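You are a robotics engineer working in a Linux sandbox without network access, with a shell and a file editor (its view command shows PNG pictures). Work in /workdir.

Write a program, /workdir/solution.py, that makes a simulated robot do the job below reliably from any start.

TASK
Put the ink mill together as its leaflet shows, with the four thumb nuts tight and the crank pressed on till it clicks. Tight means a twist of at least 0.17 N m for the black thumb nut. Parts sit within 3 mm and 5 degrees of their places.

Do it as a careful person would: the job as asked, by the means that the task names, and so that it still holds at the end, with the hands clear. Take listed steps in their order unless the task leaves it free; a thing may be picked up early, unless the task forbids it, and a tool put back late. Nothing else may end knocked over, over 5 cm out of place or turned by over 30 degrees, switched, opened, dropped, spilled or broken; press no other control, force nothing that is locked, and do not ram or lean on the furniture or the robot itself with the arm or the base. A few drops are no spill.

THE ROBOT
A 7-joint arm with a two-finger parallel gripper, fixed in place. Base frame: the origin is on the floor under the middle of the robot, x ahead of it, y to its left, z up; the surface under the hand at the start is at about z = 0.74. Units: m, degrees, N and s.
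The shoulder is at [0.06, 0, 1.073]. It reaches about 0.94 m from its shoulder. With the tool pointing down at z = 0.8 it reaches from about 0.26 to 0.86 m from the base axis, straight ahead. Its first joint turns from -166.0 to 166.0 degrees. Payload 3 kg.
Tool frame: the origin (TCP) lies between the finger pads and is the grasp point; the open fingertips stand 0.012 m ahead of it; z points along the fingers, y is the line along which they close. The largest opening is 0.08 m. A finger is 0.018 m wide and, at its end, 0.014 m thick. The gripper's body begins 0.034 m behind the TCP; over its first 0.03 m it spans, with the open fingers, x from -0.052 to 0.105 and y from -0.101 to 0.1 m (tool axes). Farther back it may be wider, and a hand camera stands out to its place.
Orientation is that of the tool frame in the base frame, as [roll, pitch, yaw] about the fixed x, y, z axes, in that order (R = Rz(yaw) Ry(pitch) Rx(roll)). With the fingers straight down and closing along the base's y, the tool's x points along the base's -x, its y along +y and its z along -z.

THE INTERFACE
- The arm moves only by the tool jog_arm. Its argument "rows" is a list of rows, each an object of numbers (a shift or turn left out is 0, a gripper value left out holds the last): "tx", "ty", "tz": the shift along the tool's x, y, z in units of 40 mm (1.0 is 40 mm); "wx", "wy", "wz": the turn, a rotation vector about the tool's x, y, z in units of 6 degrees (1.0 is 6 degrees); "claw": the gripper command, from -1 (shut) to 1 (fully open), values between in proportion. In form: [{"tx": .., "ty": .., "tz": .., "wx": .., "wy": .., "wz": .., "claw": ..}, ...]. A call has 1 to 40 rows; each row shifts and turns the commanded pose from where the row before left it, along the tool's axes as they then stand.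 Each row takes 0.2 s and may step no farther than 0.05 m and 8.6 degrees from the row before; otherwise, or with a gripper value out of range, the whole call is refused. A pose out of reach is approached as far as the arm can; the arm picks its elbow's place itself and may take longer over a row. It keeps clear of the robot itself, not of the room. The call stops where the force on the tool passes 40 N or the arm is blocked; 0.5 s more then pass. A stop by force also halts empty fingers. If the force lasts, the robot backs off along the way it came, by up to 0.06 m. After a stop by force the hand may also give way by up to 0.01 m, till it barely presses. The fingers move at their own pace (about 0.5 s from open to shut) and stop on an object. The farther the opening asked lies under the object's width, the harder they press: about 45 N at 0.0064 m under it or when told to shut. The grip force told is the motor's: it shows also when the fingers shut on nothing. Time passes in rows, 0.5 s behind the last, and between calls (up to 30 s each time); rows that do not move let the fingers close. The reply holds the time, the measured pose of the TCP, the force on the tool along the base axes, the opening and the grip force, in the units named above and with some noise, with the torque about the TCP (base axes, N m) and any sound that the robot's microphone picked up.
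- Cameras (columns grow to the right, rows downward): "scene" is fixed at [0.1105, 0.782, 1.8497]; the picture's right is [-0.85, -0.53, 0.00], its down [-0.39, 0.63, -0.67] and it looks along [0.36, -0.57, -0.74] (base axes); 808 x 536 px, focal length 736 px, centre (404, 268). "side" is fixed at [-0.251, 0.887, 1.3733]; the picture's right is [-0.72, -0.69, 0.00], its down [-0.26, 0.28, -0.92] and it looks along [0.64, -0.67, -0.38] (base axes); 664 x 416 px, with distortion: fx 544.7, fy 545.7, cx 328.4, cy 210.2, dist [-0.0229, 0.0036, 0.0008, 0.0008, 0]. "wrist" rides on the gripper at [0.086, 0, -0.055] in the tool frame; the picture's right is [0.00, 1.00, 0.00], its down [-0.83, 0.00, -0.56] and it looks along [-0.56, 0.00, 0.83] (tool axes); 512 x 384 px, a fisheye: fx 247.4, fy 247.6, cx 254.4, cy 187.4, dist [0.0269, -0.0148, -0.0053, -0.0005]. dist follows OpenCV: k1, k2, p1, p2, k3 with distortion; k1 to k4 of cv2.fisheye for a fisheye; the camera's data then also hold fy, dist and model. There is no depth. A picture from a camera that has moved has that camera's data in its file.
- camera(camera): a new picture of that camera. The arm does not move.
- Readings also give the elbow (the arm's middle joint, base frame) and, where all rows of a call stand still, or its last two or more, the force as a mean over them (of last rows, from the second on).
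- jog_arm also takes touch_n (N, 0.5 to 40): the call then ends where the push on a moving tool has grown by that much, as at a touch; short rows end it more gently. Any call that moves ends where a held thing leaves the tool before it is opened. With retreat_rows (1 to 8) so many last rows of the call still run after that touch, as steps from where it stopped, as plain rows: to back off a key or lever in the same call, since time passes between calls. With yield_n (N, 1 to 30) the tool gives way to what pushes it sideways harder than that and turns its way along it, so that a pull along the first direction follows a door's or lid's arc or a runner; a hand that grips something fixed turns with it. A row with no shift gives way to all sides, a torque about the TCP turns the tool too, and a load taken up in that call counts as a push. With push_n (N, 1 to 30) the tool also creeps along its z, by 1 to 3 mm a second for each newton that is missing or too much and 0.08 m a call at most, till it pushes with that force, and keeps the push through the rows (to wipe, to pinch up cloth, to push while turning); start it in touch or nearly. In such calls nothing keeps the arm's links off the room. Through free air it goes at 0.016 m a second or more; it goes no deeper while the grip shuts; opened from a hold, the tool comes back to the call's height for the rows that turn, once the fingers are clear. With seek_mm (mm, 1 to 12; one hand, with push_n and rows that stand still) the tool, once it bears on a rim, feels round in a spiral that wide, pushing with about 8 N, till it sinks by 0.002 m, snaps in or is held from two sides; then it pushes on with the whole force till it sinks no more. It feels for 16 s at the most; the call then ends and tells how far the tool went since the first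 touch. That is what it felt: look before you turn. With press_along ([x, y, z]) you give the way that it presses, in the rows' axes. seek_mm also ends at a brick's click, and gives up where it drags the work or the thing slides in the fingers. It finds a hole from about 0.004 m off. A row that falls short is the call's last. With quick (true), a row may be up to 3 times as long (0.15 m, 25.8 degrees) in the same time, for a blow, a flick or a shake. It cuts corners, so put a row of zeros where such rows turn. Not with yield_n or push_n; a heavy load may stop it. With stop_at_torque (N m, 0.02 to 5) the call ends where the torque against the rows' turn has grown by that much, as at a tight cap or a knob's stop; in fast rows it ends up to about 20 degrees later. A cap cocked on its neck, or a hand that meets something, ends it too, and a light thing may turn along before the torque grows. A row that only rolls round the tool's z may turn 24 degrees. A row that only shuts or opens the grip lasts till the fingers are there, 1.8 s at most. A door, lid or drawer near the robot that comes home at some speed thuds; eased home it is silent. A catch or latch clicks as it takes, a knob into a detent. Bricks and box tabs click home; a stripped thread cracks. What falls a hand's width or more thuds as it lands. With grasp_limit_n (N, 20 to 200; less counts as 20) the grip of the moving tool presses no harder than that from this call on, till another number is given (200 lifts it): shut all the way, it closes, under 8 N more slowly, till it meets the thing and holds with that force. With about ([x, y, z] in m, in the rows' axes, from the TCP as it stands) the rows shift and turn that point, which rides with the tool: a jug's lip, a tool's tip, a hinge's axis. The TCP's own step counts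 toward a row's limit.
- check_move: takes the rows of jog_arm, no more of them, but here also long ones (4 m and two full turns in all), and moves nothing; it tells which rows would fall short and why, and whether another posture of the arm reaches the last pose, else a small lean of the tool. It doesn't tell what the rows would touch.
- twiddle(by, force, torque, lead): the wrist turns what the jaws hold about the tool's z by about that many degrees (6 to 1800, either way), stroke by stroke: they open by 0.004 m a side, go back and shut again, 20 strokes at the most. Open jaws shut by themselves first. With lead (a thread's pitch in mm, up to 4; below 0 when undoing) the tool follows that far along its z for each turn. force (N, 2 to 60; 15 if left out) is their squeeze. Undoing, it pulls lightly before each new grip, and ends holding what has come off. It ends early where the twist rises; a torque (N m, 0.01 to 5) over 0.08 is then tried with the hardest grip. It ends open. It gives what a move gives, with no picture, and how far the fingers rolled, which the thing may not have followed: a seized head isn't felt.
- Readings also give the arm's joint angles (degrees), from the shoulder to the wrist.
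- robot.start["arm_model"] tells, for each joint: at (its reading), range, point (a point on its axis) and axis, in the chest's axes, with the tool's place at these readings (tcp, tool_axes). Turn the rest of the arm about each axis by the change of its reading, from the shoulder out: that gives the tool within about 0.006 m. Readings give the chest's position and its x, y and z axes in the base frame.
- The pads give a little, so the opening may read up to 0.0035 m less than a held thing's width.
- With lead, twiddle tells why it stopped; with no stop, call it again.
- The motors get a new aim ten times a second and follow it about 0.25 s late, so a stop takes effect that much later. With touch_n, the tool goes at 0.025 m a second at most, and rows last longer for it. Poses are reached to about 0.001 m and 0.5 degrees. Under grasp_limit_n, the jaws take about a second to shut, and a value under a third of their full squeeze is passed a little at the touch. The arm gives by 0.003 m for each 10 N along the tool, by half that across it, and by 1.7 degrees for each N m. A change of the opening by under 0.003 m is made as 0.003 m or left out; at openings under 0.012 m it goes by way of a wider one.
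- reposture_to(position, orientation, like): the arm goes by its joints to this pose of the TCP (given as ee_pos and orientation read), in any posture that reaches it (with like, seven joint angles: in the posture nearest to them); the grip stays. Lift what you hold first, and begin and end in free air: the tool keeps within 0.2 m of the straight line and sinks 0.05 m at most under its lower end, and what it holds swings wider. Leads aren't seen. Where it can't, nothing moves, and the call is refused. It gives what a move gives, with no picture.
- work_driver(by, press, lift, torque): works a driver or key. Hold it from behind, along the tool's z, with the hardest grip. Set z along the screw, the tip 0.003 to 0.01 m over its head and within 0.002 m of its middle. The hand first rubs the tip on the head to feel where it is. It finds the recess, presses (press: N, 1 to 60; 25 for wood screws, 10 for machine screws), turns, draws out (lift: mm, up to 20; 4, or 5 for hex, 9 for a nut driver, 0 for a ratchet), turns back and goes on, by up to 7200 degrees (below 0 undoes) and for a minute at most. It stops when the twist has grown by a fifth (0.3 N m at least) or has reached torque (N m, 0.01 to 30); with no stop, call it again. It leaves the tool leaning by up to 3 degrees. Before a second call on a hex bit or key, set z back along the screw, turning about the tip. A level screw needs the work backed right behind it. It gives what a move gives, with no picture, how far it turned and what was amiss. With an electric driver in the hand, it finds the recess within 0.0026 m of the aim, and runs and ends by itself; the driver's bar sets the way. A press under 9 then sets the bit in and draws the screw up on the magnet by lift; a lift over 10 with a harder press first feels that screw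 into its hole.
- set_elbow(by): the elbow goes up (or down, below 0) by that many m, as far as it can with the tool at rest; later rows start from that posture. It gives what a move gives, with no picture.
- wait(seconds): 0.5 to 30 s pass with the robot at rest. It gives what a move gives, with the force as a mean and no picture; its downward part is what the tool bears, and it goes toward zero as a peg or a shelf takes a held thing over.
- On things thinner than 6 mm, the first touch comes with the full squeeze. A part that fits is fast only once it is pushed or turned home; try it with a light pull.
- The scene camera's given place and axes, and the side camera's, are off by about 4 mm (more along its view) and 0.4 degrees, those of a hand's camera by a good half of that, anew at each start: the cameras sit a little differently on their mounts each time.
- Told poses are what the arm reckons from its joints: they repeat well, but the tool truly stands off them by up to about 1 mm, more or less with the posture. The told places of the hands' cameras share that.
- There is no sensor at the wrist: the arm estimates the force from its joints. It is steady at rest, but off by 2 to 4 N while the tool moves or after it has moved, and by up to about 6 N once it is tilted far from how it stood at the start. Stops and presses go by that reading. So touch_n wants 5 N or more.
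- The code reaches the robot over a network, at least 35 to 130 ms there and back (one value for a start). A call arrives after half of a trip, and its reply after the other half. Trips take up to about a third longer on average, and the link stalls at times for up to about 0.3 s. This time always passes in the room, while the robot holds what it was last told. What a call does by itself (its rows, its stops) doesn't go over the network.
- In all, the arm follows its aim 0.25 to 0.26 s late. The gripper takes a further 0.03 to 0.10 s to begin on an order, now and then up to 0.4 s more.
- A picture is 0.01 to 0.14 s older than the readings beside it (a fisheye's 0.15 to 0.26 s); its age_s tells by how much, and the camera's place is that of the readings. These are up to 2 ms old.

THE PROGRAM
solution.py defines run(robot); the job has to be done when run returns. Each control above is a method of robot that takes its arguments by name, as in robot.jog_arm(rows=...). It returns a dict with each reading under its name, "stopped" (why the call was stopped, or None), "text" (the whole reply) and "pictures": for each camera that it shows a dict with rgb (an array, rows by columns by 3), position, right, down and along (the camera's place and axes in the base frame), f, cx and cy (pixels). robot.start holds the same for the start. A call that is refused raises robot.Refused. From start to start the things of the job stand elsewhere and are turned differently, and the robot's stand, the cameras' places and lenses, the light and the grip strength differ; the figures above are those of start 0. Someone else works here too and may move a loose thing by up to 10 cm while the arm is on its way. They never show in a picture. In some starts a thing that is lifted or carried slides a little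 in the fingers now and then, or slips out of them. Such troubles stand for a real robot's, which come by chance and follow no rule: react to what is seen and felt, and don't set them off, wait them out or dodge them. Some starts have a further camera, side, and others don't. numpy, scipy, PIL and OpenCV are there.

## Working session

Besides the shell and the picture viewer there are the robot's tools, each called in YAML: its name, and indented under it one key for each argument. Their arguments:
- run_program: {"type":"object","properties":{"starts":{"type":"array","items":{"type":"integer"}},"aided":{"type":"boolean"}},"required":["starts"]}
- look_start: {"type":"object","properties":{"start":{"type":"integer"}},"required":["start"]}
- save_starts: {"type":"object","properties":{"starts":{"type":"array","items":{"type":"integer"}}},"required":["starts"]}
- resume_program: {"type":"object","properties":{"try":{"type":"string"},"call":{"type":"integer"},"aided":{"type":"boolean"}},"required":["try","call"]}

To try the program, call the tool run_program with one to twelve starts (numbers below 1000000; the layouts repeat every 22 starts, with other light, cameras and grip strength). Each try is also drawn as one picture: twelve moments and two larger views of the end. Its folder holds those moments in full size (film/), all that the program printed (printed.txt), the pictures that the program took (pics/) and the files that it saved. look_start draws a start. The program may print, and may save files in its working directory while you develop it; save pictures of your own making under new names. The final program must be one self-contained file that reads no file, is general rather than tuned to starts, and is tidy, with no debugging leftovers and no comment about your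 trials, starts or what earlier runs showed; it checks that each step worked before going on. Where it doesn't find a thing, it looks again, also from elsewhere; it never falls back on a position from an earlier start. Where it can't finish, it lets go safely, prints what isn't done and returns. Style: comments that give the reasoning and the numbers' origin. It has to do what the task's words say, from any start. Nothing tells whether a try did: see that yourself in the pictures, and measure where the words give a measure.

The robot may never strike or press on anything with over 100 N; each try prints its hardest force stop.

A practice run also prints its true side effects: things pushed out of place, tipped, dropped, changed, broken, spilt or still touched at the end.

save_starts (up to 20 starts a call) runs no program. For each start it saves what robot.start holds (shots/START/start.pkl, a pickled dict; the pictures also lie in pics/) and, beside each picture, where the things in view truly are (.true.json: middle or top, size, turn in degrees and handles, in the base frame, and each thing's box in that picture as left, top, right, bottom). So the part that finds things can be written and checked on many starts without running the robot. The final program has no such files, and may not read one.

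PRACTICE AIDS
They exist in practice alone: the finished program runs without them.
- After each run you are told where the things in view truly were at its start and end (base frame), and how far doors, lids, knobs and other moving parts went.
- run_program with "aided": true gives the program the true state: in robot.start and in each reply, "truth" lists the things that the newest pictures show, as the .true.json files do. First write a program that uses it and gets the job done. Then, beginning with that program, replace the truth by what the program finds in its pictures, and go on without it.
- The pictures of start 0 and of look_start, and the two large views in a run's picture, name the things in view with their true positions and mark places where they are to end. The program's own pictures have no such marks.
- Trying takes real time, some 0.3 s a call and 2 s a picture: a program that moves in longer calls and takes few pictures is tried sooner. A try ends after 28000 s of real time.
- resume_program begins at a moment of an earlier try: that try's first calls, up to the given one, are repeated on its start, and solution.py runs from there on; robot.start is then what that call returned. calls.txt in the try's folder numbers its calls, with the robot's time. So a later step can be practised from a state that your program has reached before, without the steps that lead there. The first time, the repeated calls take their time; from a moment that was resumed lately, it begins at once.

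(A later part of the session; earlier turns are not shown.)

```bash
cd /workdir/dev; grep "EXP\|twiddle" ../runs/019_start24/log.txt | cut -c1-360 | sed 's/# EXP //; s/p=.*mean force//'
```

```text
stroke 86 92.9 () 0.0361 (0.05 0.04) 0.0232
stroke 346 92.1 () -0.19 (-0.19 -0.19) 0.0228
stroke 606 92.3 () -0.2 (-0.2 -0.2) 0.0232
stroke 866 92.7 () -0.12 (-0.12 -0.12) 0.0236
stroke 1126 92.4 () -0.15 (-0.15 -0.15) 0.0228
stroke 1385 93.1 () -0.2 (-0.2 -0.2) 0.0232
stroke 1645 92.9 () -0.05 (-0.06 -0.05) 0.0234
stroke 1905 92.4 () -0.18 (-0.2 -0.18) 0.0228
stroke 2105 152.1 () -0.161 (-0.18 -0.16) 0.0234
open 2105 -7.6 () -0.0301 (-0.03 -0.03) 0.0294
shut 2105 -7.6 () -0.0102 (-0.01 -0.01) 0.0232
step 2109 -11.5 () -0.1 (-0.1 -0.1) 0.0232
step 2113 -15.6 () 0.14 (0.14 0.14) 0.0232
step 2117 -19.5 () -0.07 (-0.06 -0.07) 0.0232
step 2121 -23.6 () -0.11 (-0.12 -0.11) 0.0232
step 2125 -27.5 () -0.27 (-0.28 -0.27) 0.0232
step 2129 -31.8 () -0.15 (-0.15 -0.15) 0.0232
step 2133 -35.7 () -0.18 (-0.17 -0.18) 0.0232
step 2138 -39.8 () -0.27 (-0.27 -0.27) 0.0232
step 2142 -43.9 () -0.24 (-0.23 -0.24) 0.0232
step 2145 -47.6 () -0.15 (-0.17 -0.15) 0.0232
step 2149 -51.7 () -0.21 (-0.18 -0.21) 0.0232
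step 2153 -55.6 () -0.2 (-0.18 -0.2) 0.0232
step 2157 -59.8 () -0.15 (-0.09 -0.15) 0.0232
step 2161 -63.6 () -0.09 (-0.07 -0.09) 0.0232
step 2165 -67.5 () -0.11 (-0.12 -0.11) 0.0232
step 2169 -71.6 () 0.07 (0.16 0.07) 0.0232
step 2173 -75.7 () 0.02 (0.1 0.02) 0.0232
step 2177 -79.6 () 0.07 (0.09 0.07) 0.0232
step 2181 -83.8 () 0.04 (0.11 0.04) 0.0228
step 2184 -87.4 () -0.0105 (-0 -0.01) 0.0228
step 2188 -91.4 () 0.0395 (0.16 0.04) 0.0228
step 2192 -95.4 ((-50 0.829)) 0.0299 (0.2 0.03) 0.0228
step 2196 -99.3 () 0.1 (0.26 0.1) 0.0228
step 2199 -103.5 () 0.18 (0.38 0.18) 0.0228
step 2203 -107.4 () 0.00957 (0.12 0.01) 0.0228
step 2207 -111.2 () -0.0805 (0.12 -0.08) 0.0228
step 2210 -115.4 () -0.0195 (0.07 -0.02) 0.0232
step 2214 -119.3 () 0.0501 (0.15 0.05) 0.0232
step 2218 -123.5 () -0.27 (-0.11 -0.27) 0.0232
step 2222 -127.6 () -0.27 (-0.07 -0.27) 0.0232
step 2226 -131.6 () -0.23 (-0.17 -0.23) 0.0228
step 2229 -135.6 () -0.1 (-0 -0.1) 0.0228
step 2233 -139.5 () 0.05 (0.17 0.05) 0.0228
step 2237 -143.3 () 0.16 (0.19 0.16) 0.0228
step 2240 -147.2 ((-63 0.829)) -0.00998 (0.02 -0.01) 0.0232
step 2244 -151.4 ((-64 0.829)) 0.18 (0.22 0.18) 0.0232
regrip 2244 -7.5 () -0.18 (-0.21 -0.18) 0.0232
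fast24/8 2268 -31.6 () -0.11 (0.09 -0.11) 0.0232
regrip 2268 -7.3 () -0.14 (-0.04 -0.14) 0.0232
fast60/4 2328 -67.1 () -0.3 (-0.16 -0.3) 0.0232
regrip 2328 -7.8 () -0.162 (-0.05 -0.16) 0.0232
fast60/20 2388 -67.8 () -0.0706 (-0.07 -0.07) 0.0232
regrip 2388 -7.7 () 0.00966 (0.06 0.01) 0.0232
fast144/24 2492 -111.6 () -0.0901 (-0.08 -0.09) 0.0228
regrip 2492 -7.4 () 0.0506 (-0.04 0.05) 0.0232
fast144/24 2636 -151.3 ((-74 0.829)) -0.151 (0.12 -0.15) 0.0228
regrip 2636 -7.5 () -0.0899 (-0.01 -0.09) 0.0232
fast120/8 2755 -127.3 () 0.0301 (0.23 0.03) 0.023
regrip 2755 -137.4 () -0.211 (-0.38 -0.21) 0.0232
550 twiddle ((by 90) (torque 0.3) (force 40)) t=893.9 : [-0.2, -0.59, -0.33] / stops so far: 1, the hardest at 40 N / fingers rolled: 1.0 / strokes: 2 / stopped: the twist at the wrist rose to the torque asked for
twiddle 2755 -149.9 () -0.2 (-0.2 -0.2) 0.0368
```

```bash
cd /workdir/dev; ls; wc -l p*.py x_dev.py e1.py; cat p4_arm.py
```

```text
M3.pkl
base0.py
build.py
cal6.pkl
camutil.py
e1.py
e2.py
exp.py
frame0.pkl
frames.pkl
h1.pkl
h2.pkl
joint.py
joint0.pkl
leaf.pkl
lg.py
m_frame.py
metro.py
mont.py
o0
o1.txt
o2.txt
o7
off.py
old
p1_geom.py
p2_shapes.py
p3_find.py
p4_arm.py
p5_plan.py
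p6_job.py
p6_old.py
rep.py
sheet.py
stats.py
t.py
t1.py
t10.py
t11.py
t12.py
t13.py
t14.py
t15.py
t2.py
t3.py
t4.py
t5.py
t6.py
t7.py
t8.py
t9.py
x.py
x_dev.py
x_exp.py
   379 p1_geom.py
   158 p2_shapes.py
   426 p3_find.py
   158 p4_arm.py
   397 p5_plan.py
   519 p6_job.py
   338 p6_old.py
    58 x_dev.py
    46 e1.py
  2479 total


# ---------------------------------------------------------------- the arm

DOWN = pose(R=np.diag([-1.0, 1.0, -1.0]))  # fingers down, camera on the side of -x
FINGERTIP = 0.012  # beyond the TCP
FLANGE_TO_TCP, WRIST_OFFSET = 0.21, 0.088  # from the arm model's joint axes
UPPER_ARM, FOREARM = 0.3266, 0.3928  # shoulder to elbow to wrist
FOREARM_RADIUS = 0.075  # from the fixed cameras' pictures, with some air
LONGEST = 0.7145  # of the two together, with the elbow still bent the right way
TOUCH = 6  # N; the force reading is off by up to 4 N in motion


def posture(T):
    """The elbow and the wrist's centre, and the angles of joints 6 and 7, with the tool at T.

    This is the posture of longest reach: elbow up, wrist on the shoulder's side.
    """
    axis = T[:3, 2]
    top = T[:3, 3] - FLANGE_TO_TCP * axis
    toward = unit(SHOULDER - top - ((SHOULDER - top) @ axis) * axis)
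    wrist = top + WRIST_OFFSET * toward
    reach = np.linalg.norm(wrist - SHOULDER)
    out = (wrist - SHOULDER) / reach
    along = np.clip((UPPER_ARM ** 2 - FOREARM ** 2 + reach ** 2) / (2 * reach), -UPPER_ARM, UPPER_ARM)
    elbow = (SHOULDER + along * out
             + np.sqrt(UPPER_ARM ** 2 - along ** 2) * unit((axis @ out) * out - axis))
    forearm = unit(wrist - elbow)
    bend = np.degrees(np.arctan2(-forearm @ toward, forearm @ axis))
    roll = np.degrees(np.arctan2(-toward @ T[:3, 1], toward @ T[:3, 0]))
    return elbow, wrist, bend, (roll + 225) % 360 - 225


def polar(T):
    """A pose as distance, bearing and height from the shoulder, lean (two numbers) and spin."""
    bearing = heading(T[:3, 3] - SHOULDER)
    R = (turn(EZ, -bearing) @ T)[:3, :3]
    lean = unit(np.cross(-EZ, R[:, 2])) * angle(-EZ, R[:, 2])
    spin = heading(-(Rotation.from_rotvec(-lean, degrees=True).apply(R[:, 0])))
    return np.array([np.linalg.norm((T[:3, 3] - SHOULDER)[:2]), bearing, T[2, 3], *lean[:2],
                     (spin + 135) % 360 - 135])


def from_polar(x):
    lean = pose(R=Rotation.from_rotvec((x[3], x[4], 0), degrees=True).as_matrix())
    return (shift(*SHOULDER[:2], x[2]) @ turn(EZ, x[1]) @ shift(x[0]) @ lean
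            @ turn(EZ, x[5]) @ DOWN)


def straight(A, B, step, degrees=7.0):
    """Poses on the straight way from A (left out) to B."""
    distance, turned = gap(A, B)
    n = max(1, int(np.ceil(max(distance / step, turned / degrees))))
    x = numbers(inv(A) @ B)
    return [A @ motion(x * k / n) for k in range(1, n + 1)]


def within_reach(T, slack=0):
    """Whether the arm gets there with room left in its elbow and its last two joints.

    A slack of 1 loosens the limits a little, one of -1 tightens them.
    """
    _, wrist, bend, roll = posture(T)
    return (0.21 - 0.02 * slack < np.linalg.norm(wrist - SHOULDER) < LONGEST + 0.002 * slack
            and -5 < bend < 160 and abs(roll + 45) < 147 + 10 * slack)


def eased(x):
    """A polar pose, drawn in or stood up by as little as the arm needs to get there."""
    for share, pull in itertools.product((1, 0.8, 0.6, 0.4), np.arange(0, 0.05, 0.005)):
        y = x * (1, 1, 1, share, share, 1) - (pull, 0, 0, 0, 0, 0)
        if within_reach(from_polar(y)):
            return y
    return x


class Arm:
    """The robot's controls in terms of poses. `T` is the tool's measured pose."""

    def __init__(self, robot):
        self.robot, self.clicks = robot, 0
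        self.read(robot.start)

    def read(self, reply):
        self.T = pose(reply["ee_pos"],
                      Rotation.from_euler("xyz", reply["orientation"], degrees=True).as_matrix())
        self.force = np.array(reply["contact_force"])  #DEV
        self.twist = -np.array(reply["wrist_torque"]) @ self.T[:3, 2]  # against a clockwise roll
        self.width, self.elbow = reply["width"], reply["elbow"]
        self.stopped, self.text = reply["stopped"], reply["text"]
        self.clicks += "snap" in self.text or "click" in self.text

    def follow(self, poses, opening=None, **options):
        """Moves through the poses, one a row. Tells whether it came to the last.

        Rows are counted from the measured pose, so the arm's lag never adds up.
        """
        rows = []
        for before, after in zip([self.T, *poses], poses):
            x = numbers(inv(before) @ after)
            rows.append(dict(zip(("tx", "ty", "tz", "wx", "wy", "wz"),
                                 map(float, np.r_[x[:3] / 0.04, np.degrees(x[3:]) / 6]))))
        if opening is not None:
            rows[0]["claw"] = float(np.clip(opening / 0.04 - 1, -1, 1))
        for first in range(0, len(rows), 40):
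            self.read(self.robot.jog_arm(rows=rows[first:first + 40], **options))
            if self.stopped or "out of reach" in self.text:
                return False
        return True

    def move(self, T, step=0.02, **options):
        """Goes straight to T and rests a moment, so that a picture would be a fresh one."""
        return self.follow([*straight(self.T, T, step), T], **options)

    def feel(self, T, step=0.004, touch=TOUCH):
        """Goes straight to T unless it touches something. Tells whether the way was free."""
        return self.follow(straight(self.T, T, step), touch_n=touch)

    def settle(self, T, tolerance=0.5 * MM, degrees=0.4):
        """Nudges the tool to T: the joints stick, so it goes in jumps of up to 1 mm."""
        for gain in (0.9, 0.7, 0.6, 0.5):
            miss = numbers(inv(self.T) @ T)
            if np.linalg.norm(miss[:3]) < tolerance and np.degrees(np.linalg.norm(miss[3:])) < degrees:
                return
            self.move(self.T @ motion(gain * miss))

    def roll(self, degrees, step=20.0, **options):
        """Turns the tool about its own axis, clockwise as seen from behind it."""
        n = int(np.ceil(abs(degrees) / step))
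        self.read(self.robot.jog_arm(rows=[{"wz": degrees / n / 6}] * n, **options))
        return not self.stopped

    def press(self, way, force, **options):
        """Pushes that way (base axes) for a second."""
        along = [float(a) for a in way @ self.T[:3, :3]]
        self.read(self.robot.jog_arm(rows=[{}] * 5, push_n=force, press_along=along, **options))

    def grip(self, opening):
        self.follow([self.T], opening=opening)

    def raise_elbow(self):
        """Left to itself the elbow drifts sideways, till a joint of the shoulder is at its end."""
        if np.linalg.norm(self.elbow - posture(self.T)[0]) > 0.08:
            self.read(self.robot.set_elbow(by=0.3))
            note("elbow", np.linalg.norm(self.elbow - posture(self.T)[0]))  #DEV

    def untangle(self):
        """Takes a fresh posture, so high up that the swing meets nothing."""
        _, bearing, _, *turned = polar(self.T)
        self.move(raised(self.T, 0.04))
        self.move(from_polar((0.55, bearing, TABLE_Z + 0.38, *turned)), 0.03)
        T = from_polar((0.55, bearing, TABLE_Z + 0.38, 0, 0, 0))
        try:
            self.read(self.robot.reposture_to(
                position=T[:3, 3].tolist(), like=[float(bearing), 0, 0, 105, 0, 70, -45],
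                orientation=Rotation.from_matrix(T[:3, :3]).as_euler("xyz", degrees=True).tolist()))
        except self.robot.Refused:
            self.raise_elbow()
```

```bash
cd /workdir/dev; cat p6_job.py
```

```text
# ---------------------------------------------------------------- the job

WORK_AREA = 0.5  # round the frame; the neighbour's things stand beyond it
SEATED = 2.3 * MM  # the 3 mm that the task allows, less what a picture is good to
TIGHT = 0.27  # N m: the 0.17 that is asked for and twice the scatter of the reading
PRESS = 30  # N: the most that a push fit takes, by the task
LEAD, THREAD = 1.0 * MM, 6 * 360  # a nut sinks 1 mm a turn and has 6 mm to go

# More spreads for `fit`.
AS_TAKEN = (1.5 * MM, 0.5 * MM, 1 * MM, 0.005, 0.005, 0.01)  # in the tool's axes
SLID = (5 * MM, 1 * MM, 5 * MM, 0.03, 0.2, 0.03)  # the pads fix all but three freedoms
NEARLY_THERE = (2 * MM, 2 * MM, 1.5 * MM, 0.003, 0.003, 0.005)  # the arm's own errors
IN_SEAT = (1 * MM, 1 * MM, 3 * MM, 0.03, 0.03, 0.03)  # in the mill's axes
ON_AXLE = (1.5 * MM, 3 * MM, 1.5 * MM, 0.03, 0.3, 0.03)


class Trouble(Exception):
    """A step didn't work."""


class Job:
    def __init__(self, robot):
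        self.robot, self.arm = robot, Arm(robot)
        self.camera = inv(self.arm.T) @ View(robot.start["pictures"]["wrist"]).told
        self.mount, self.tint, self.bench = pose(), None, None
        self.hold, self.hold_width = None, 0.0  # the plan by which a part is held; the jaws' width

    # ------------------------------------------------------------ looking and going

    def view(self, picture):
        view = View(picture, self.mount, self.tint)
        view.tool = view.told @ inv(self.camera)
        view.cover = [(hand_shape(round(self.arm.width, 3), False), view.tool)]
        return view

    def picture(self, camera="wrist"):
        return self.robot.camera(camera=camera)["pictures"][camera]

    def look(self):
        return self.view(self.picture())

    def look_from(self, stops):
        """Views from those of the poses that the empty hand can get to."""
        views = []
        for T in stops:
            with contextlib.suppress(Trouble):
                self.go(T, 0.08)
                views.append(self.look())
        return views

    def go(self, T, opening=None):
        """Takes the hand to T, over and round everything on the table."""
        arm = self.arm
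        for _ in range(2):
            if not alike(arm.T, T, 0.03, 20):
                arm.raise_elbow()
            poses = self.bench.route(arm.T, T, max(arm.width, opening or 0), self.hold)
            if poses is None:
                raise Trouble("there is no free way for the hand")
            arrived = arm.follow(poses, opening)
            self.check_grip()
            if arrived or alike(arm.T, T, 5 * MM, 3):
                return
            if "left the tool" not in arm.text:
                arm.untangle()
        raise Trouble("the arm was stopped on its way")

    # ------------------------------------------------------------ finding the parts

    def overviews(self):
        """Pictures of the whole table: those of the start, then new ones from above the leaflet."""
        yield View(self.robot.start["pictures"]["scene"])
        yield self.view(self.robot.start["pictures"]["wrist"])
        for bearing in (0, -30, 30, -55, 55):
            self.arm.move(from_polar((0.45, bearing, TABLE_Z + 0.32, 0, 0, 0)), 0.035)
            yield self.look()
            yield View(self.picture("scene"))

    def locate(self):
        """Finds the frame and the leaflet, calibrates the hand's camera and finds the parts."""
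        views = []
        for view in self.overviews():
            views.append(view)
            for _, _, frame in detect([FRAME], [view], [])[:1]:
                leaflets = [T for v in views if (T := find_leaflet(v, frame)) is not None]
                if leaflets and (close := self.circle(frame, leaflets[0])):
                    wide = self.look_from(self.bench.overlooks(0))
                    self.tint = np.median([table_tint(v) for v in wide], axis=0)
                    for v in close:
                        v.tint = self.tint
                    self.bench.leaflet.T = fit(LEAFLET.shape, close + wide, leaflets[0], ON_TABLE,
                                               (20, *WIDE), self.bench.cover(self.bench.leaflet))[0]
                    note("leaflet", numbers(inv(leaflets[0]) @ self.bench.leaflet.T))  #DEV
                    self.take_stock(close + wide)
                    return self.bench.carve(views[0])
        raise Trouble("the frame and its leaflet aren't to be seen")

    def circle(self, frame, leaflet):
        """Views of the frame from four sides, if they bear out its pose."""
        self.bench, pictures = Bench(frame, leaflet), []
        for spin in (-90, 0, 90, 180):
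            self.go(from_polar((*polar(frame @ DOWN)[:2], TABLE_Z + 0.15, 0, 0, spin)), 0.08)
            pictures.append(self.picture())
        hands = [self.view(p).cover for p in pictures]
        # From afar the frame looks much the same when it is turned end for end.
        turned = about(apply(frame, FRAME.middle), turn(EZ, 180)) @ frame
        mount, frame, support = max((calibrate(pictures, T, hands) for T in (frame, turned)),
                                    key=lambda found: found[2])
        note("calibrated", numbers(mount), support)  #DEV
        if support < 0.45:
            return []
        self.mount, self.bench.frame.T = mount, frame
        return [self.view(p) for p in pictures]

    def take_stock(self, views, fallen=False):
        """Strikes out loose parts that are gone from their places and looks for those that lack."""
        bench = self.bench
        for part in bench.loose():
            sights = [part.kind.likeness(v, part.T, bench.cover(part)) for v in views
                      if np.linalg.norm(v.eye - part.T[:3, 3]) < 0.35]
            if max((share for share, seen in sights if seen > 0.6), default=1) < 0.15:
                note("gone", part.kind.name, sights, apply(inv(bench.frame.T), part.T[:3, 3]))  #DEV
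                bench.parts.remove(part)
        sure = [p for p in bench.parts if p.known or p.mark > SURE]
        lacking = [kind for kind, n in WANTED.items() if sum(p.kind is kind for p in sure) < n]
        for mark, kind, T in detect(lacking, views, [(p.kind.shape, p.T) for p in sure], fallen):
            note("found", kind.name, mark, apply(inv(bench.frame.T), T[:3, 3]), kind.tilt(T))  #DEV
            rivals = [p for p in bench.loose() if overlap(kind, T, p.kind.shape, p.T)]
            far = np.linalg.norm((T - bench.frame.T)[:2, 3]) > WORK_AREA
            if mark > max([SURE if far else LIKELY] + [p.mark for p in rivals]):
                # From above both sides of the guard look alike; only one has the gears' recess.
                known = mark > SURE and not fallen and kind is not GUARD
                bench.parts = [p for p in bench.parts if p not in rivals] + [Part(kind, T, mark, known)]
        for view in views:
            bench.carve(view)

    def study(self, part):
        """Settles the doubt about a find by close views; a false one is struck out."""
        views, cover = self.look_from(self.bench.viewpoints(part)), self.bench.cover(part)
        part.T, part.mark = identify(part.kind, views, part.T, cover)
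        for k, view in enumerate(views): sketch(f"study{k}", view, [(part.kind.shape, part.T)], cover)  #DEV
        note("studied", part.kind.name, part.mark, part.kind.tilt(part.T), part.T[2, :3])  #DEV
        part.studied, part.known = True, part.mark > 0.9 * SURE
        if part.mark < LIKELY:
            self.bench.parts.remove(part)

    def look_below(self):
        distance, bearing = polar(self.arm.T)[:2]
        above = from_polar((np.clip(distance, 0.32, 0.72), bearing, TABLE_Z + 0.2, 0, 0, 0))
        self.take_stock(self.look_from([above]), fallen=True)

    def find(self, kind, number):
        """Sees to it that so many loose parts of a kind are known, if they can be found.

        It looks all over the table from three sides before it makes do with a doubtful one.
        """
        bench = self.bench

        def lacking():
            return max(0, number - len(bench.loose(kind, known=True)))

        for spin in (None, 0, 180, 90):
            if spin is not None and lacking():
                self.take_stock(self.look_from(bench.overlooks(spin)), fallen=True)
            for part in [p for p in bench.loose(kind, known=False) if not p.studied][:3]:
                if lacking():
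                    self.study(part)
        for part in bench.loose(kind, known=False)[:lacking()]:
            part.known = True

    def miss(self, part, why):
        """Gives up what was known of a part's place and looks for it anew."""
        note("MISS", why)  #DEV
        self.hold = None
        self.bench.parts.remove(part)
        number = len(self.bench.loose(part.kind, known=True)) + 1
        self.look_below()
        self.find(part.kind, number)
        raise Trouble(why)

    # ------------------------------------------------------------ taking a part

    def choose(self, seat):
        """A plan for the part that goes into the seat most easily, or for one that hems it in."""
        bench, kind = self.bench, seat.kind
        self.find(kind, 1)
        left = WANTED[kind] - sum(p.kind is kind and p.fitted for p in bench.parts)
        parts = bench.loose(kind, known=True)[:left]
        if not parts:
            raise Trouble("none is to be seen")
        if plan := bench.plan(parts, seat) or bench.make_way(parts[0], seat):
            return plan
        self.miss(parts[0], "the hand can't get at it")  # a new look may show it otherwise

    def approach(self, seat, plan):
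        """Hovers over the part and looks, till the planned grip is right under the hand."""
        part, studied = plan.part, False
        for _ in range(5):
            hover = raised(plan.grip, HOVER)
            self.go(hover, plan.opening)
            view, cover = self.look(), self.bench.cover(part)
            T, mark = examine(part.kind, [view], part.T, cover, WIDE)
            # Parallel edges can catch a fit, so it also starts a little nearer and farther.
            ahead = 2.5 * MM * unit((T[:3, 3] - view.eye) * (1, 1, 0))
            T, mark = max((examine(part.kind, [view], pose(k * ahead) @ T, cover, (3, 2, 2))
                           for k in (0, -1, 1)), key=lambda found: found[1])
            note("close look", part.kind.name, mark, numbers(inv(part.T) @ T))  #DEV
            sketch("near", view, [(part.kind.shape, T)], cover)  #DEV
            if mark < 0.6 * LIKELY:
                self.miss(part, "it isn't where it was")
            clear = mark > 0.9 * SURE or studied
            if mark > LIKELY:
                part.T, part.mark = T, mark
            if not clear:
                self.study(part)
                studied = True
            self.take_stock([view])
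            plan = part in self.bench.parts and self.bench.plan([part], seat, near=plan.grip)
            if not plan:
                raise Trouble("the hand can't get at it")
            if clear and alike(raised(plan.grip, HOVER), hover, 0.013, 12):
                return plan
        raise Trouble("it can't be made out")

    def seize(self, plan):
        """Goes down from above a grip and shuts the jaws on the part."""
        arm = self.arm
        note("take", plan.cost, plan.rest is None, plan.width, plan.opening, polar(plan.grip), "skew", gap(plan.grip @ plan.in_hand, plan.part.T)[1], plan.in_hand[:3, 3] / MM)  #DEV
        arm.move(raised(plan.grip, HOVER - 0.01), opening=plan.opening)
        blocked = not arm.feel(plan.grip, 0.005) and arm.T[2, 3] > plan.grip[2, 3] + 3 * MM
        if not blocked:
            arm.grip(0)
        note("gripped", arm.width, numbers(inv(plan.grip) @ arm.T))  #DEV
        # The pads give by up to 3.5 mm; a skewed part keeps the jaws a little wider.
        widest = max(plan.width + 3 * MM, plan.opening - 6 * MM)
        if blocked or not max(plan.width - 4 * MM, MM) < arm.width < widest:
            arm.grip(plan.opening)
            arm.move(raised(plan.grip, HOVER))
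            raise Trouble("the fingers don't get hold of it")
        in_hand = inv(arm.T) @ plan.grip @ plan.in_hand
        in_hand[1, 3] = plan.in_hand[1, 3]  # the jaws have centred it
        self.hold = dataclasses.replace(plan, cost=0, grip=arm.T, in_hand=in_hand)
        self.hold_width = arm.width

    def check_grip(self):
        if self.hold and self.arm.width < max(self.hold_width - 6 * MM, 0.4 * self.hold_width):
            self.miss(self.hold.part, "it slipped out of the fingers")

    def check_hold(self, view):
        """Measures how the part sits in the jaws, where it may have slid. Tells whether that is clear."""
        self.check_grip()
        part, cover = self.hold.part, self.bench.cover(self.hold.part)

        def tried(slide, spread, reaches):
            T, support = fit(part.kind.shape, [view], view.tool @ slide @ self.hold.in_hand,
                             spread, reaches, cover, view.tool)
            # Colours count for little here: the part is in the hand's shadow.
            return support * min(1, 0.7 + 0.4 * part.kind.likeness(view, T, cover)[0]), T

        mark, T = tried(pose(), AS_TAKEN, (4, 3, 2))
        if mark < 0.85:
            slides = [shift(x * MM, 0, z * MM) @ turn(EY, a)
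                      for x in (0, -7, 7) for z in (0, 6, 12) for a in (0, -15, 15)]
            other, slid = max((tried(slide, SLID, (10, 6, 4, 3, 2)) for slide in slides),
                              key=lambda found: found[0])
            note("or slid", mark, other, numbers(inv(view.tool) @ slid @ inv(self.hold.in_hand)), "SLID" * bool(other > max(mark + 0.12, 0.5)))  #DEV
            if other > max(mark + 0.12, 0.5):
                mark, T = other, slid
        note("in hand", self.arm.width, mark, numbers(inv(view.tool) @ T @ inv(self.hold.in_hand)))  #DEV
        part.T, self.hold.in_hand = T, inv(view.tool) @ T
        sketch("held", view, [(part.kind.shape, T)], cover)  #DEV
        return mark > 0.5

    # ------------------------------------------------------------ putting it down

    def let_go(self, opening):
        self.hold.part.T, self.hold = self.arm.T @ self.hold.in_hand, None
        self.arm.grip(opening)
        self.arm.move(raised(self.arm.T, 0.045), 0.01)

    def put_down(self, plan):
        """Sets the held part on the table as planned, by feel."""
        part, arm = plan.part, self.arm
        self.go(raised(plan.goal @ inv(self.hold.in_hand), 0.03))
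        self.check_hold(self.look())
        T = plan.goal @ inv(self.hold.in_hand)
        spare = apply(T, hand_shape(plan.opening).corners)[:, 2].min() - TABLE_Z
        arm.feel(raised(T, -min(spare, 0.004)), 0.003)
        self.check_grip()
        self.let_go(plan.opening)
        part.T, part.jams, part.failed = plan.rest, 0, []
        part.detours += part.kind.tilt(plan.rest) < 20
        self.study(part)

    def frame_in(self, view):
        """The frame's pose as this picture has it, which takes in the arm's own errors here."""
        bench = self.bench
        T, support = fit(FRAME.shape, [view], bench.frame.T, NEARLY_THERE, NARROW,
                         bench.cover(bench.frame), pose(view.tool[:3, 3]))
        note("frame", support, numbers(inv(bench.frame.T) @ T))  #DEV
        return T if support > 0.4 else bench.frame.T

    def line_up(self, seat, goal):
        """Brings the held part before its seat. Gives the seat's pose as it is seen from there."""
        bench, place = self.bench, goal
        before = seat.before(bench.frame.T, seat.entry + LINE_UP)
        for _ in range(3):
            self.go(before @ place @ inv(self.hold.in_hand))
            view = self.look()
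            clear = self.check_hold(view)
            place = self.frame_in(view) @ inv(bench.frame.T) @ goal
            if clear and alike(before @ place @ inv(self.hold.in_hand), self.arm.T, 3 * MM, 2):
                break
            if not (clear and bench.direct(seat, [self.hold])):
                self.hold.part.jams += 1
                raise Trouble("it has slid in the fingers")
        return place

    def ease_in(self, seat, place):
        """Moves the held part into its seat by feel. Tells whether it went as far as it should."""
        arm, frame = self.arm, self.bench.frame.T
        way, home = frame[:3, :3] @ seat.way, place @ inv(self.hold.in_hand)

        def left():
            return way @ (home - arm.T)[:3, 3] / MM - seat.short

        mouth, arm.clicks = seat.before(frame, seat.entry + 2.5) @ home, 0
        if arm.feel(mouth) or left() < seat.entry - seat.short + 4.5:
            arm.settle(mouth)
            arm.feel(seat.before(frame, seat.short or -2) @ home, 0.003)
            note("felt", left(), numbers(inv(home) @ arm.T), arm.force)  #DEV
            self.check_grip()
            if left() > 2:
                arm.press(way, PRESS if seat.kind is CRANK else 8, seek_mm=3)
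                note("sought", left(), numbers(inv(home) @ arm.T), arm.force)  #DEV
        self.check_grip()
        return left() < seat.proud + 2

    def is_fast(self, seat):
        """Tries the held part with a light pull."""
        start = self.arm.T
        free = self.arm.feel(seat.before(self.bench.frame.T, 5) @ start, MM, 8)
        self.arm.move(start, 0.002)
        self.check_grip()
        note("pulled", free)  #DEV
        return not free

    def click(self, seat):
        """Presses the crank home. Tells whether it was heard to click, or else holds against a pull."""
        for _ in range(2):
            if not self.arm.clicks:
                self.arm.press(self.bench.frame.T[:3, :3] @ seat.way, PRESS, seek_mm=2)
                self.check_grip()
        return self.arm.clicks > 0 or self.is_fast(seat)

    def screw(self, place):
        """Runs the nut that is held on its stud down, stroke by stroke. Tells whether it came tight."""
        arm, nut, opening = self.arm, self.hold.part, self.hold.width + 2 * RELEASE
        light = self.hold_width - 2 * MM  # about 20 N, so that the pads slip before the thread strips
        turned, idle = 0, []  # idle: what the twist reads while nothing is held

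        def over(spin, left):
            """The tool over the nut's hold while the nut has so many degrees left to go."""
            T = raised(place, NUT.holds[0][0][2] + (max(left, 0) / 360 + 0.5) * LEAD)
            return from_polar((*polar(T @ DOWN)[:3], 0, 0, spin))

        def free(spin):
            return self.bench.room(over(spin, 0), opening, nut) > 1.5 * MM

        def regrip(spin):
            arm.grip(opening)
            idle.append(arm.twist)
            arm.roll(polar(arm.T)[5] - spin)
            # The hand follows the thread in steps, half a stroke ahead of the nut.
            arm.move(over(spin, THREAD - turned - (spin - last) / 2), 0.005)
            idle.append(arm.twist)
            arm.grip(light)
            if arm.width < self.hold_width - 1.5 * MM:
                self.miss(nut, "it fell off its stud")

        def tighten():
            """In motion the reading is too rough, so the twist is read at rest, step by step."""
            regrip(min(first, max(polar(arm.T)[5], last + 60)))
            arm.grip(0)
            twists = [0]
            while len(twists) < 14 and min(twists[-2:]) < TIGHT:
                arm.roll(4)
                twists.append(arm.twist - np.median(idle))
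            note("tight" if min(twists[-2:]) >= TIGHT else "not tight", turned, np.median(idle), np.std(idle), np.array(twists))  #DEV
            return min(twists[-2:]) >= TIGHT

        first = max(itertools.takewhile(free, range(0, 171, 10)), default=30)
        last = min(itertools.takewhile(free, range(0, -91, -10)), default=-30)
        while turned < 2 * THREAD:
            spin = polar(arm.T)[5]
            step = 20 if turned < 0.85 * THREAD else 8
            running = arm.roll(max(spin - last, 10), step, stop_at_torque=0.3)
            turned += spin - polar(arm.T)[5]
            note("stroke", first, last, turned, running, arm.twist, arm.width)  #DEV
            if not running or turned > THREAD:
                if tighten():
                    return True
                turned += 4 * 13
            regrip(first)
        return False

    def fasten(self, seat, place):
        return self.screw(place) if seat.kind is NUT else seat.kind is not CRANK or self.click(seat)

    def seated(self, part, seat, goal, views):
        """How much of the part these views show in or over its seat, and by how far it stands out."""
        bench, frame = self.bench, self.bench.frame.T
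        for view in views:  # the part is judged against the frame in the same picture
            view.T = frame @ inv(self.frame_in(view)) @ view.T
        # The crank swings down on its axle once it is let go.
        spread, swings = (ON_AXLE, range(-90, 91, 30)) if part.kind is CRANK else (IN_SEAT, [None])
        axes, found = pose(goal[:3, 3], frame[:3, :3]), []
        for mm, swing in itertools.product(np.arange(0, seat.entry + 4, 4), swings):
            T = seat.before(frame, mm) @ (goal if swing is None else axes @ turn(EY, swing))
            T, support = fit(part.kind.shape, views, T, spread, NARROW, bench.cover(part), axes)
            out = (frame[:3, :3] @ seat.way) @ (goal - T)[:3, 3]
            found.append((support - 0.1 * (out > SEATED), out, T))
        support, out, part.T = max(found, key=lambda f: f[0])
        note("seated", support, out / MM, part.kind.likeness(views[0], part.T, bench.cover(part)), numbers(inv(goal) @ part.T), "PROUD" * bool(out > SEATED))  #DEV
        sketch("in", views[0], [(part.kind.shape, part.T)], bench.cover(part))  #DEV
        return support, out

    def inspect(self, part, seat, goal):
        """Whether the part is seen to sit right down. A doubt is settled from two more sides."""
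        support, out = self.seated(part, seat, goal, [self.look()])
        if support < 0.6 or out > SEATED:
            if views := self.look_from(self.bench.viewpoints(part)):
                support, out = self.seated(part, seat, goal, views)
            if support < 0.4:
                self.miss(part, "it isn't in its seat")
        return out < SEATED

    def put_in(self, seat, goal):
        """Puts the held part into its seat and checks it. One that sits badly is taken out again."""
        part, arm, frame = self.hold.part, self.arm, self.bench.frame.T
        place = self.line_up(seat, goal)
        home = self.ease_in(seat, place) and self.fasten(seat, place)
        for last in (False, True):
            if not home:
                arm.move(seat.before(frame, seat.entry + 8) @ arm.T, 0.004)
                part.jams += 1
                raise Trouble("it doesn't go in")
            again = dataclasses.replace(self.hold, grip=arm.T, opening=self.hold.width + 2 * RELEASE)
            self.let_go(again.opening)
            if part.kind is CRANK:
                self.robot.wait(seconds=5)  # till it has stopped swinging
            if self.inspect(part, seat, goal) or last:
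                part.fitted = True
                part.T = part.T if part.kind is CRANK else goal
                return
            self.go(raised(again.grip, HOVER), again.opening)
            self.seize(dataclasses.replace(again, in_hand=inv(again.grip) @ part.T))
            home = seat.proud > 0 and self.is_fast(seat) and self.fasten(seat, place)

    def fill(self, seat):
        """Gets a part into the seat, by way of a better place on the table where that is needed."""
        bench, why = self.bench, "it took too many tries"
        for _ in range(16):
            plan = None
            try:
                if not self.hold:
                    plan = self.choose(seat)
                    plan = self.approach(seat, plan)
                    self.seize(plan)
                    self.arm.move(raised(self.arm.T, 0.04), 0.012)
                    self.check_hold(self.look())
                part = self.hold.part
                if part.kind is seat.kind and part.jams < 2 and (
                        direct := bench.direct(seat, [self.hold])):
                    return self.put_in(seat, direct.goal)
                self.set_aside(seat)
            except (Trouble, self.robot.Refused) as trouble:
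                note("TROUBLE", trouble)  #DEV
                why = trouble
                if plan and not self.hold:
                    plan.part.failed.append(plan.grip)
        raise Trouble(f"{seat.kind.name}: {why}")

    def set_aside(self, seat):
        """Puts the held part on a free spot, or else back where it was taken from."""
        back = self.hold.goal if self.hold.rest is not None else self.hold.grip @ self.hold.in_hand
        self.put_down(self.bench.aside(seat, [self.hold])
                      or dataclasses.replace(self.hold, goal=back, rest=back))

    def withdraw(self, seat):
        """Puts down what is still held and takes the hand well clear of the mill."""
        with contextlib.suppress(Trouble, self.robot.Refused):
            if self.hold:
                self.set_aside(seat)
        with contextlib.suppress(Trouble, self.robot.Refused):
            if self.hold:  # it is lowered where it is, till it bears on something
                self.arm.feel(raised(self.arm.T, TABLE_Z + 0.015 - self.arm.T[2, 3]))
                self.let_go(self.hold.opening)
            if self.bench:
                self.go(from_polar((0.45, polar(self.arm.T)[1], TABLE_Z + 0.28, 0, 0, 0)), 0.08)


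def run(robot):
    robot = Logged(robot)  #DEV
    job, steps = Job(robot), leaflet_steps()
    if experiment(job, steps):  #DEV
        return  #DEV
    try:
        if not restore(job, steps):  #DEV
            job.locate()  #UNDENT
        while steps:
            store(job, 19 - len(steps))  #DEV
            job.fill(steps[0])
            steps.pop(0)
    except (Trouble, robot.Refused) as trouble:
        print(f"Stopped ({trouble}). Not fitted:", ", ".join(seat.kind.name for seat in steps))
    job.withdraw(steps[0] if steps else None)
```

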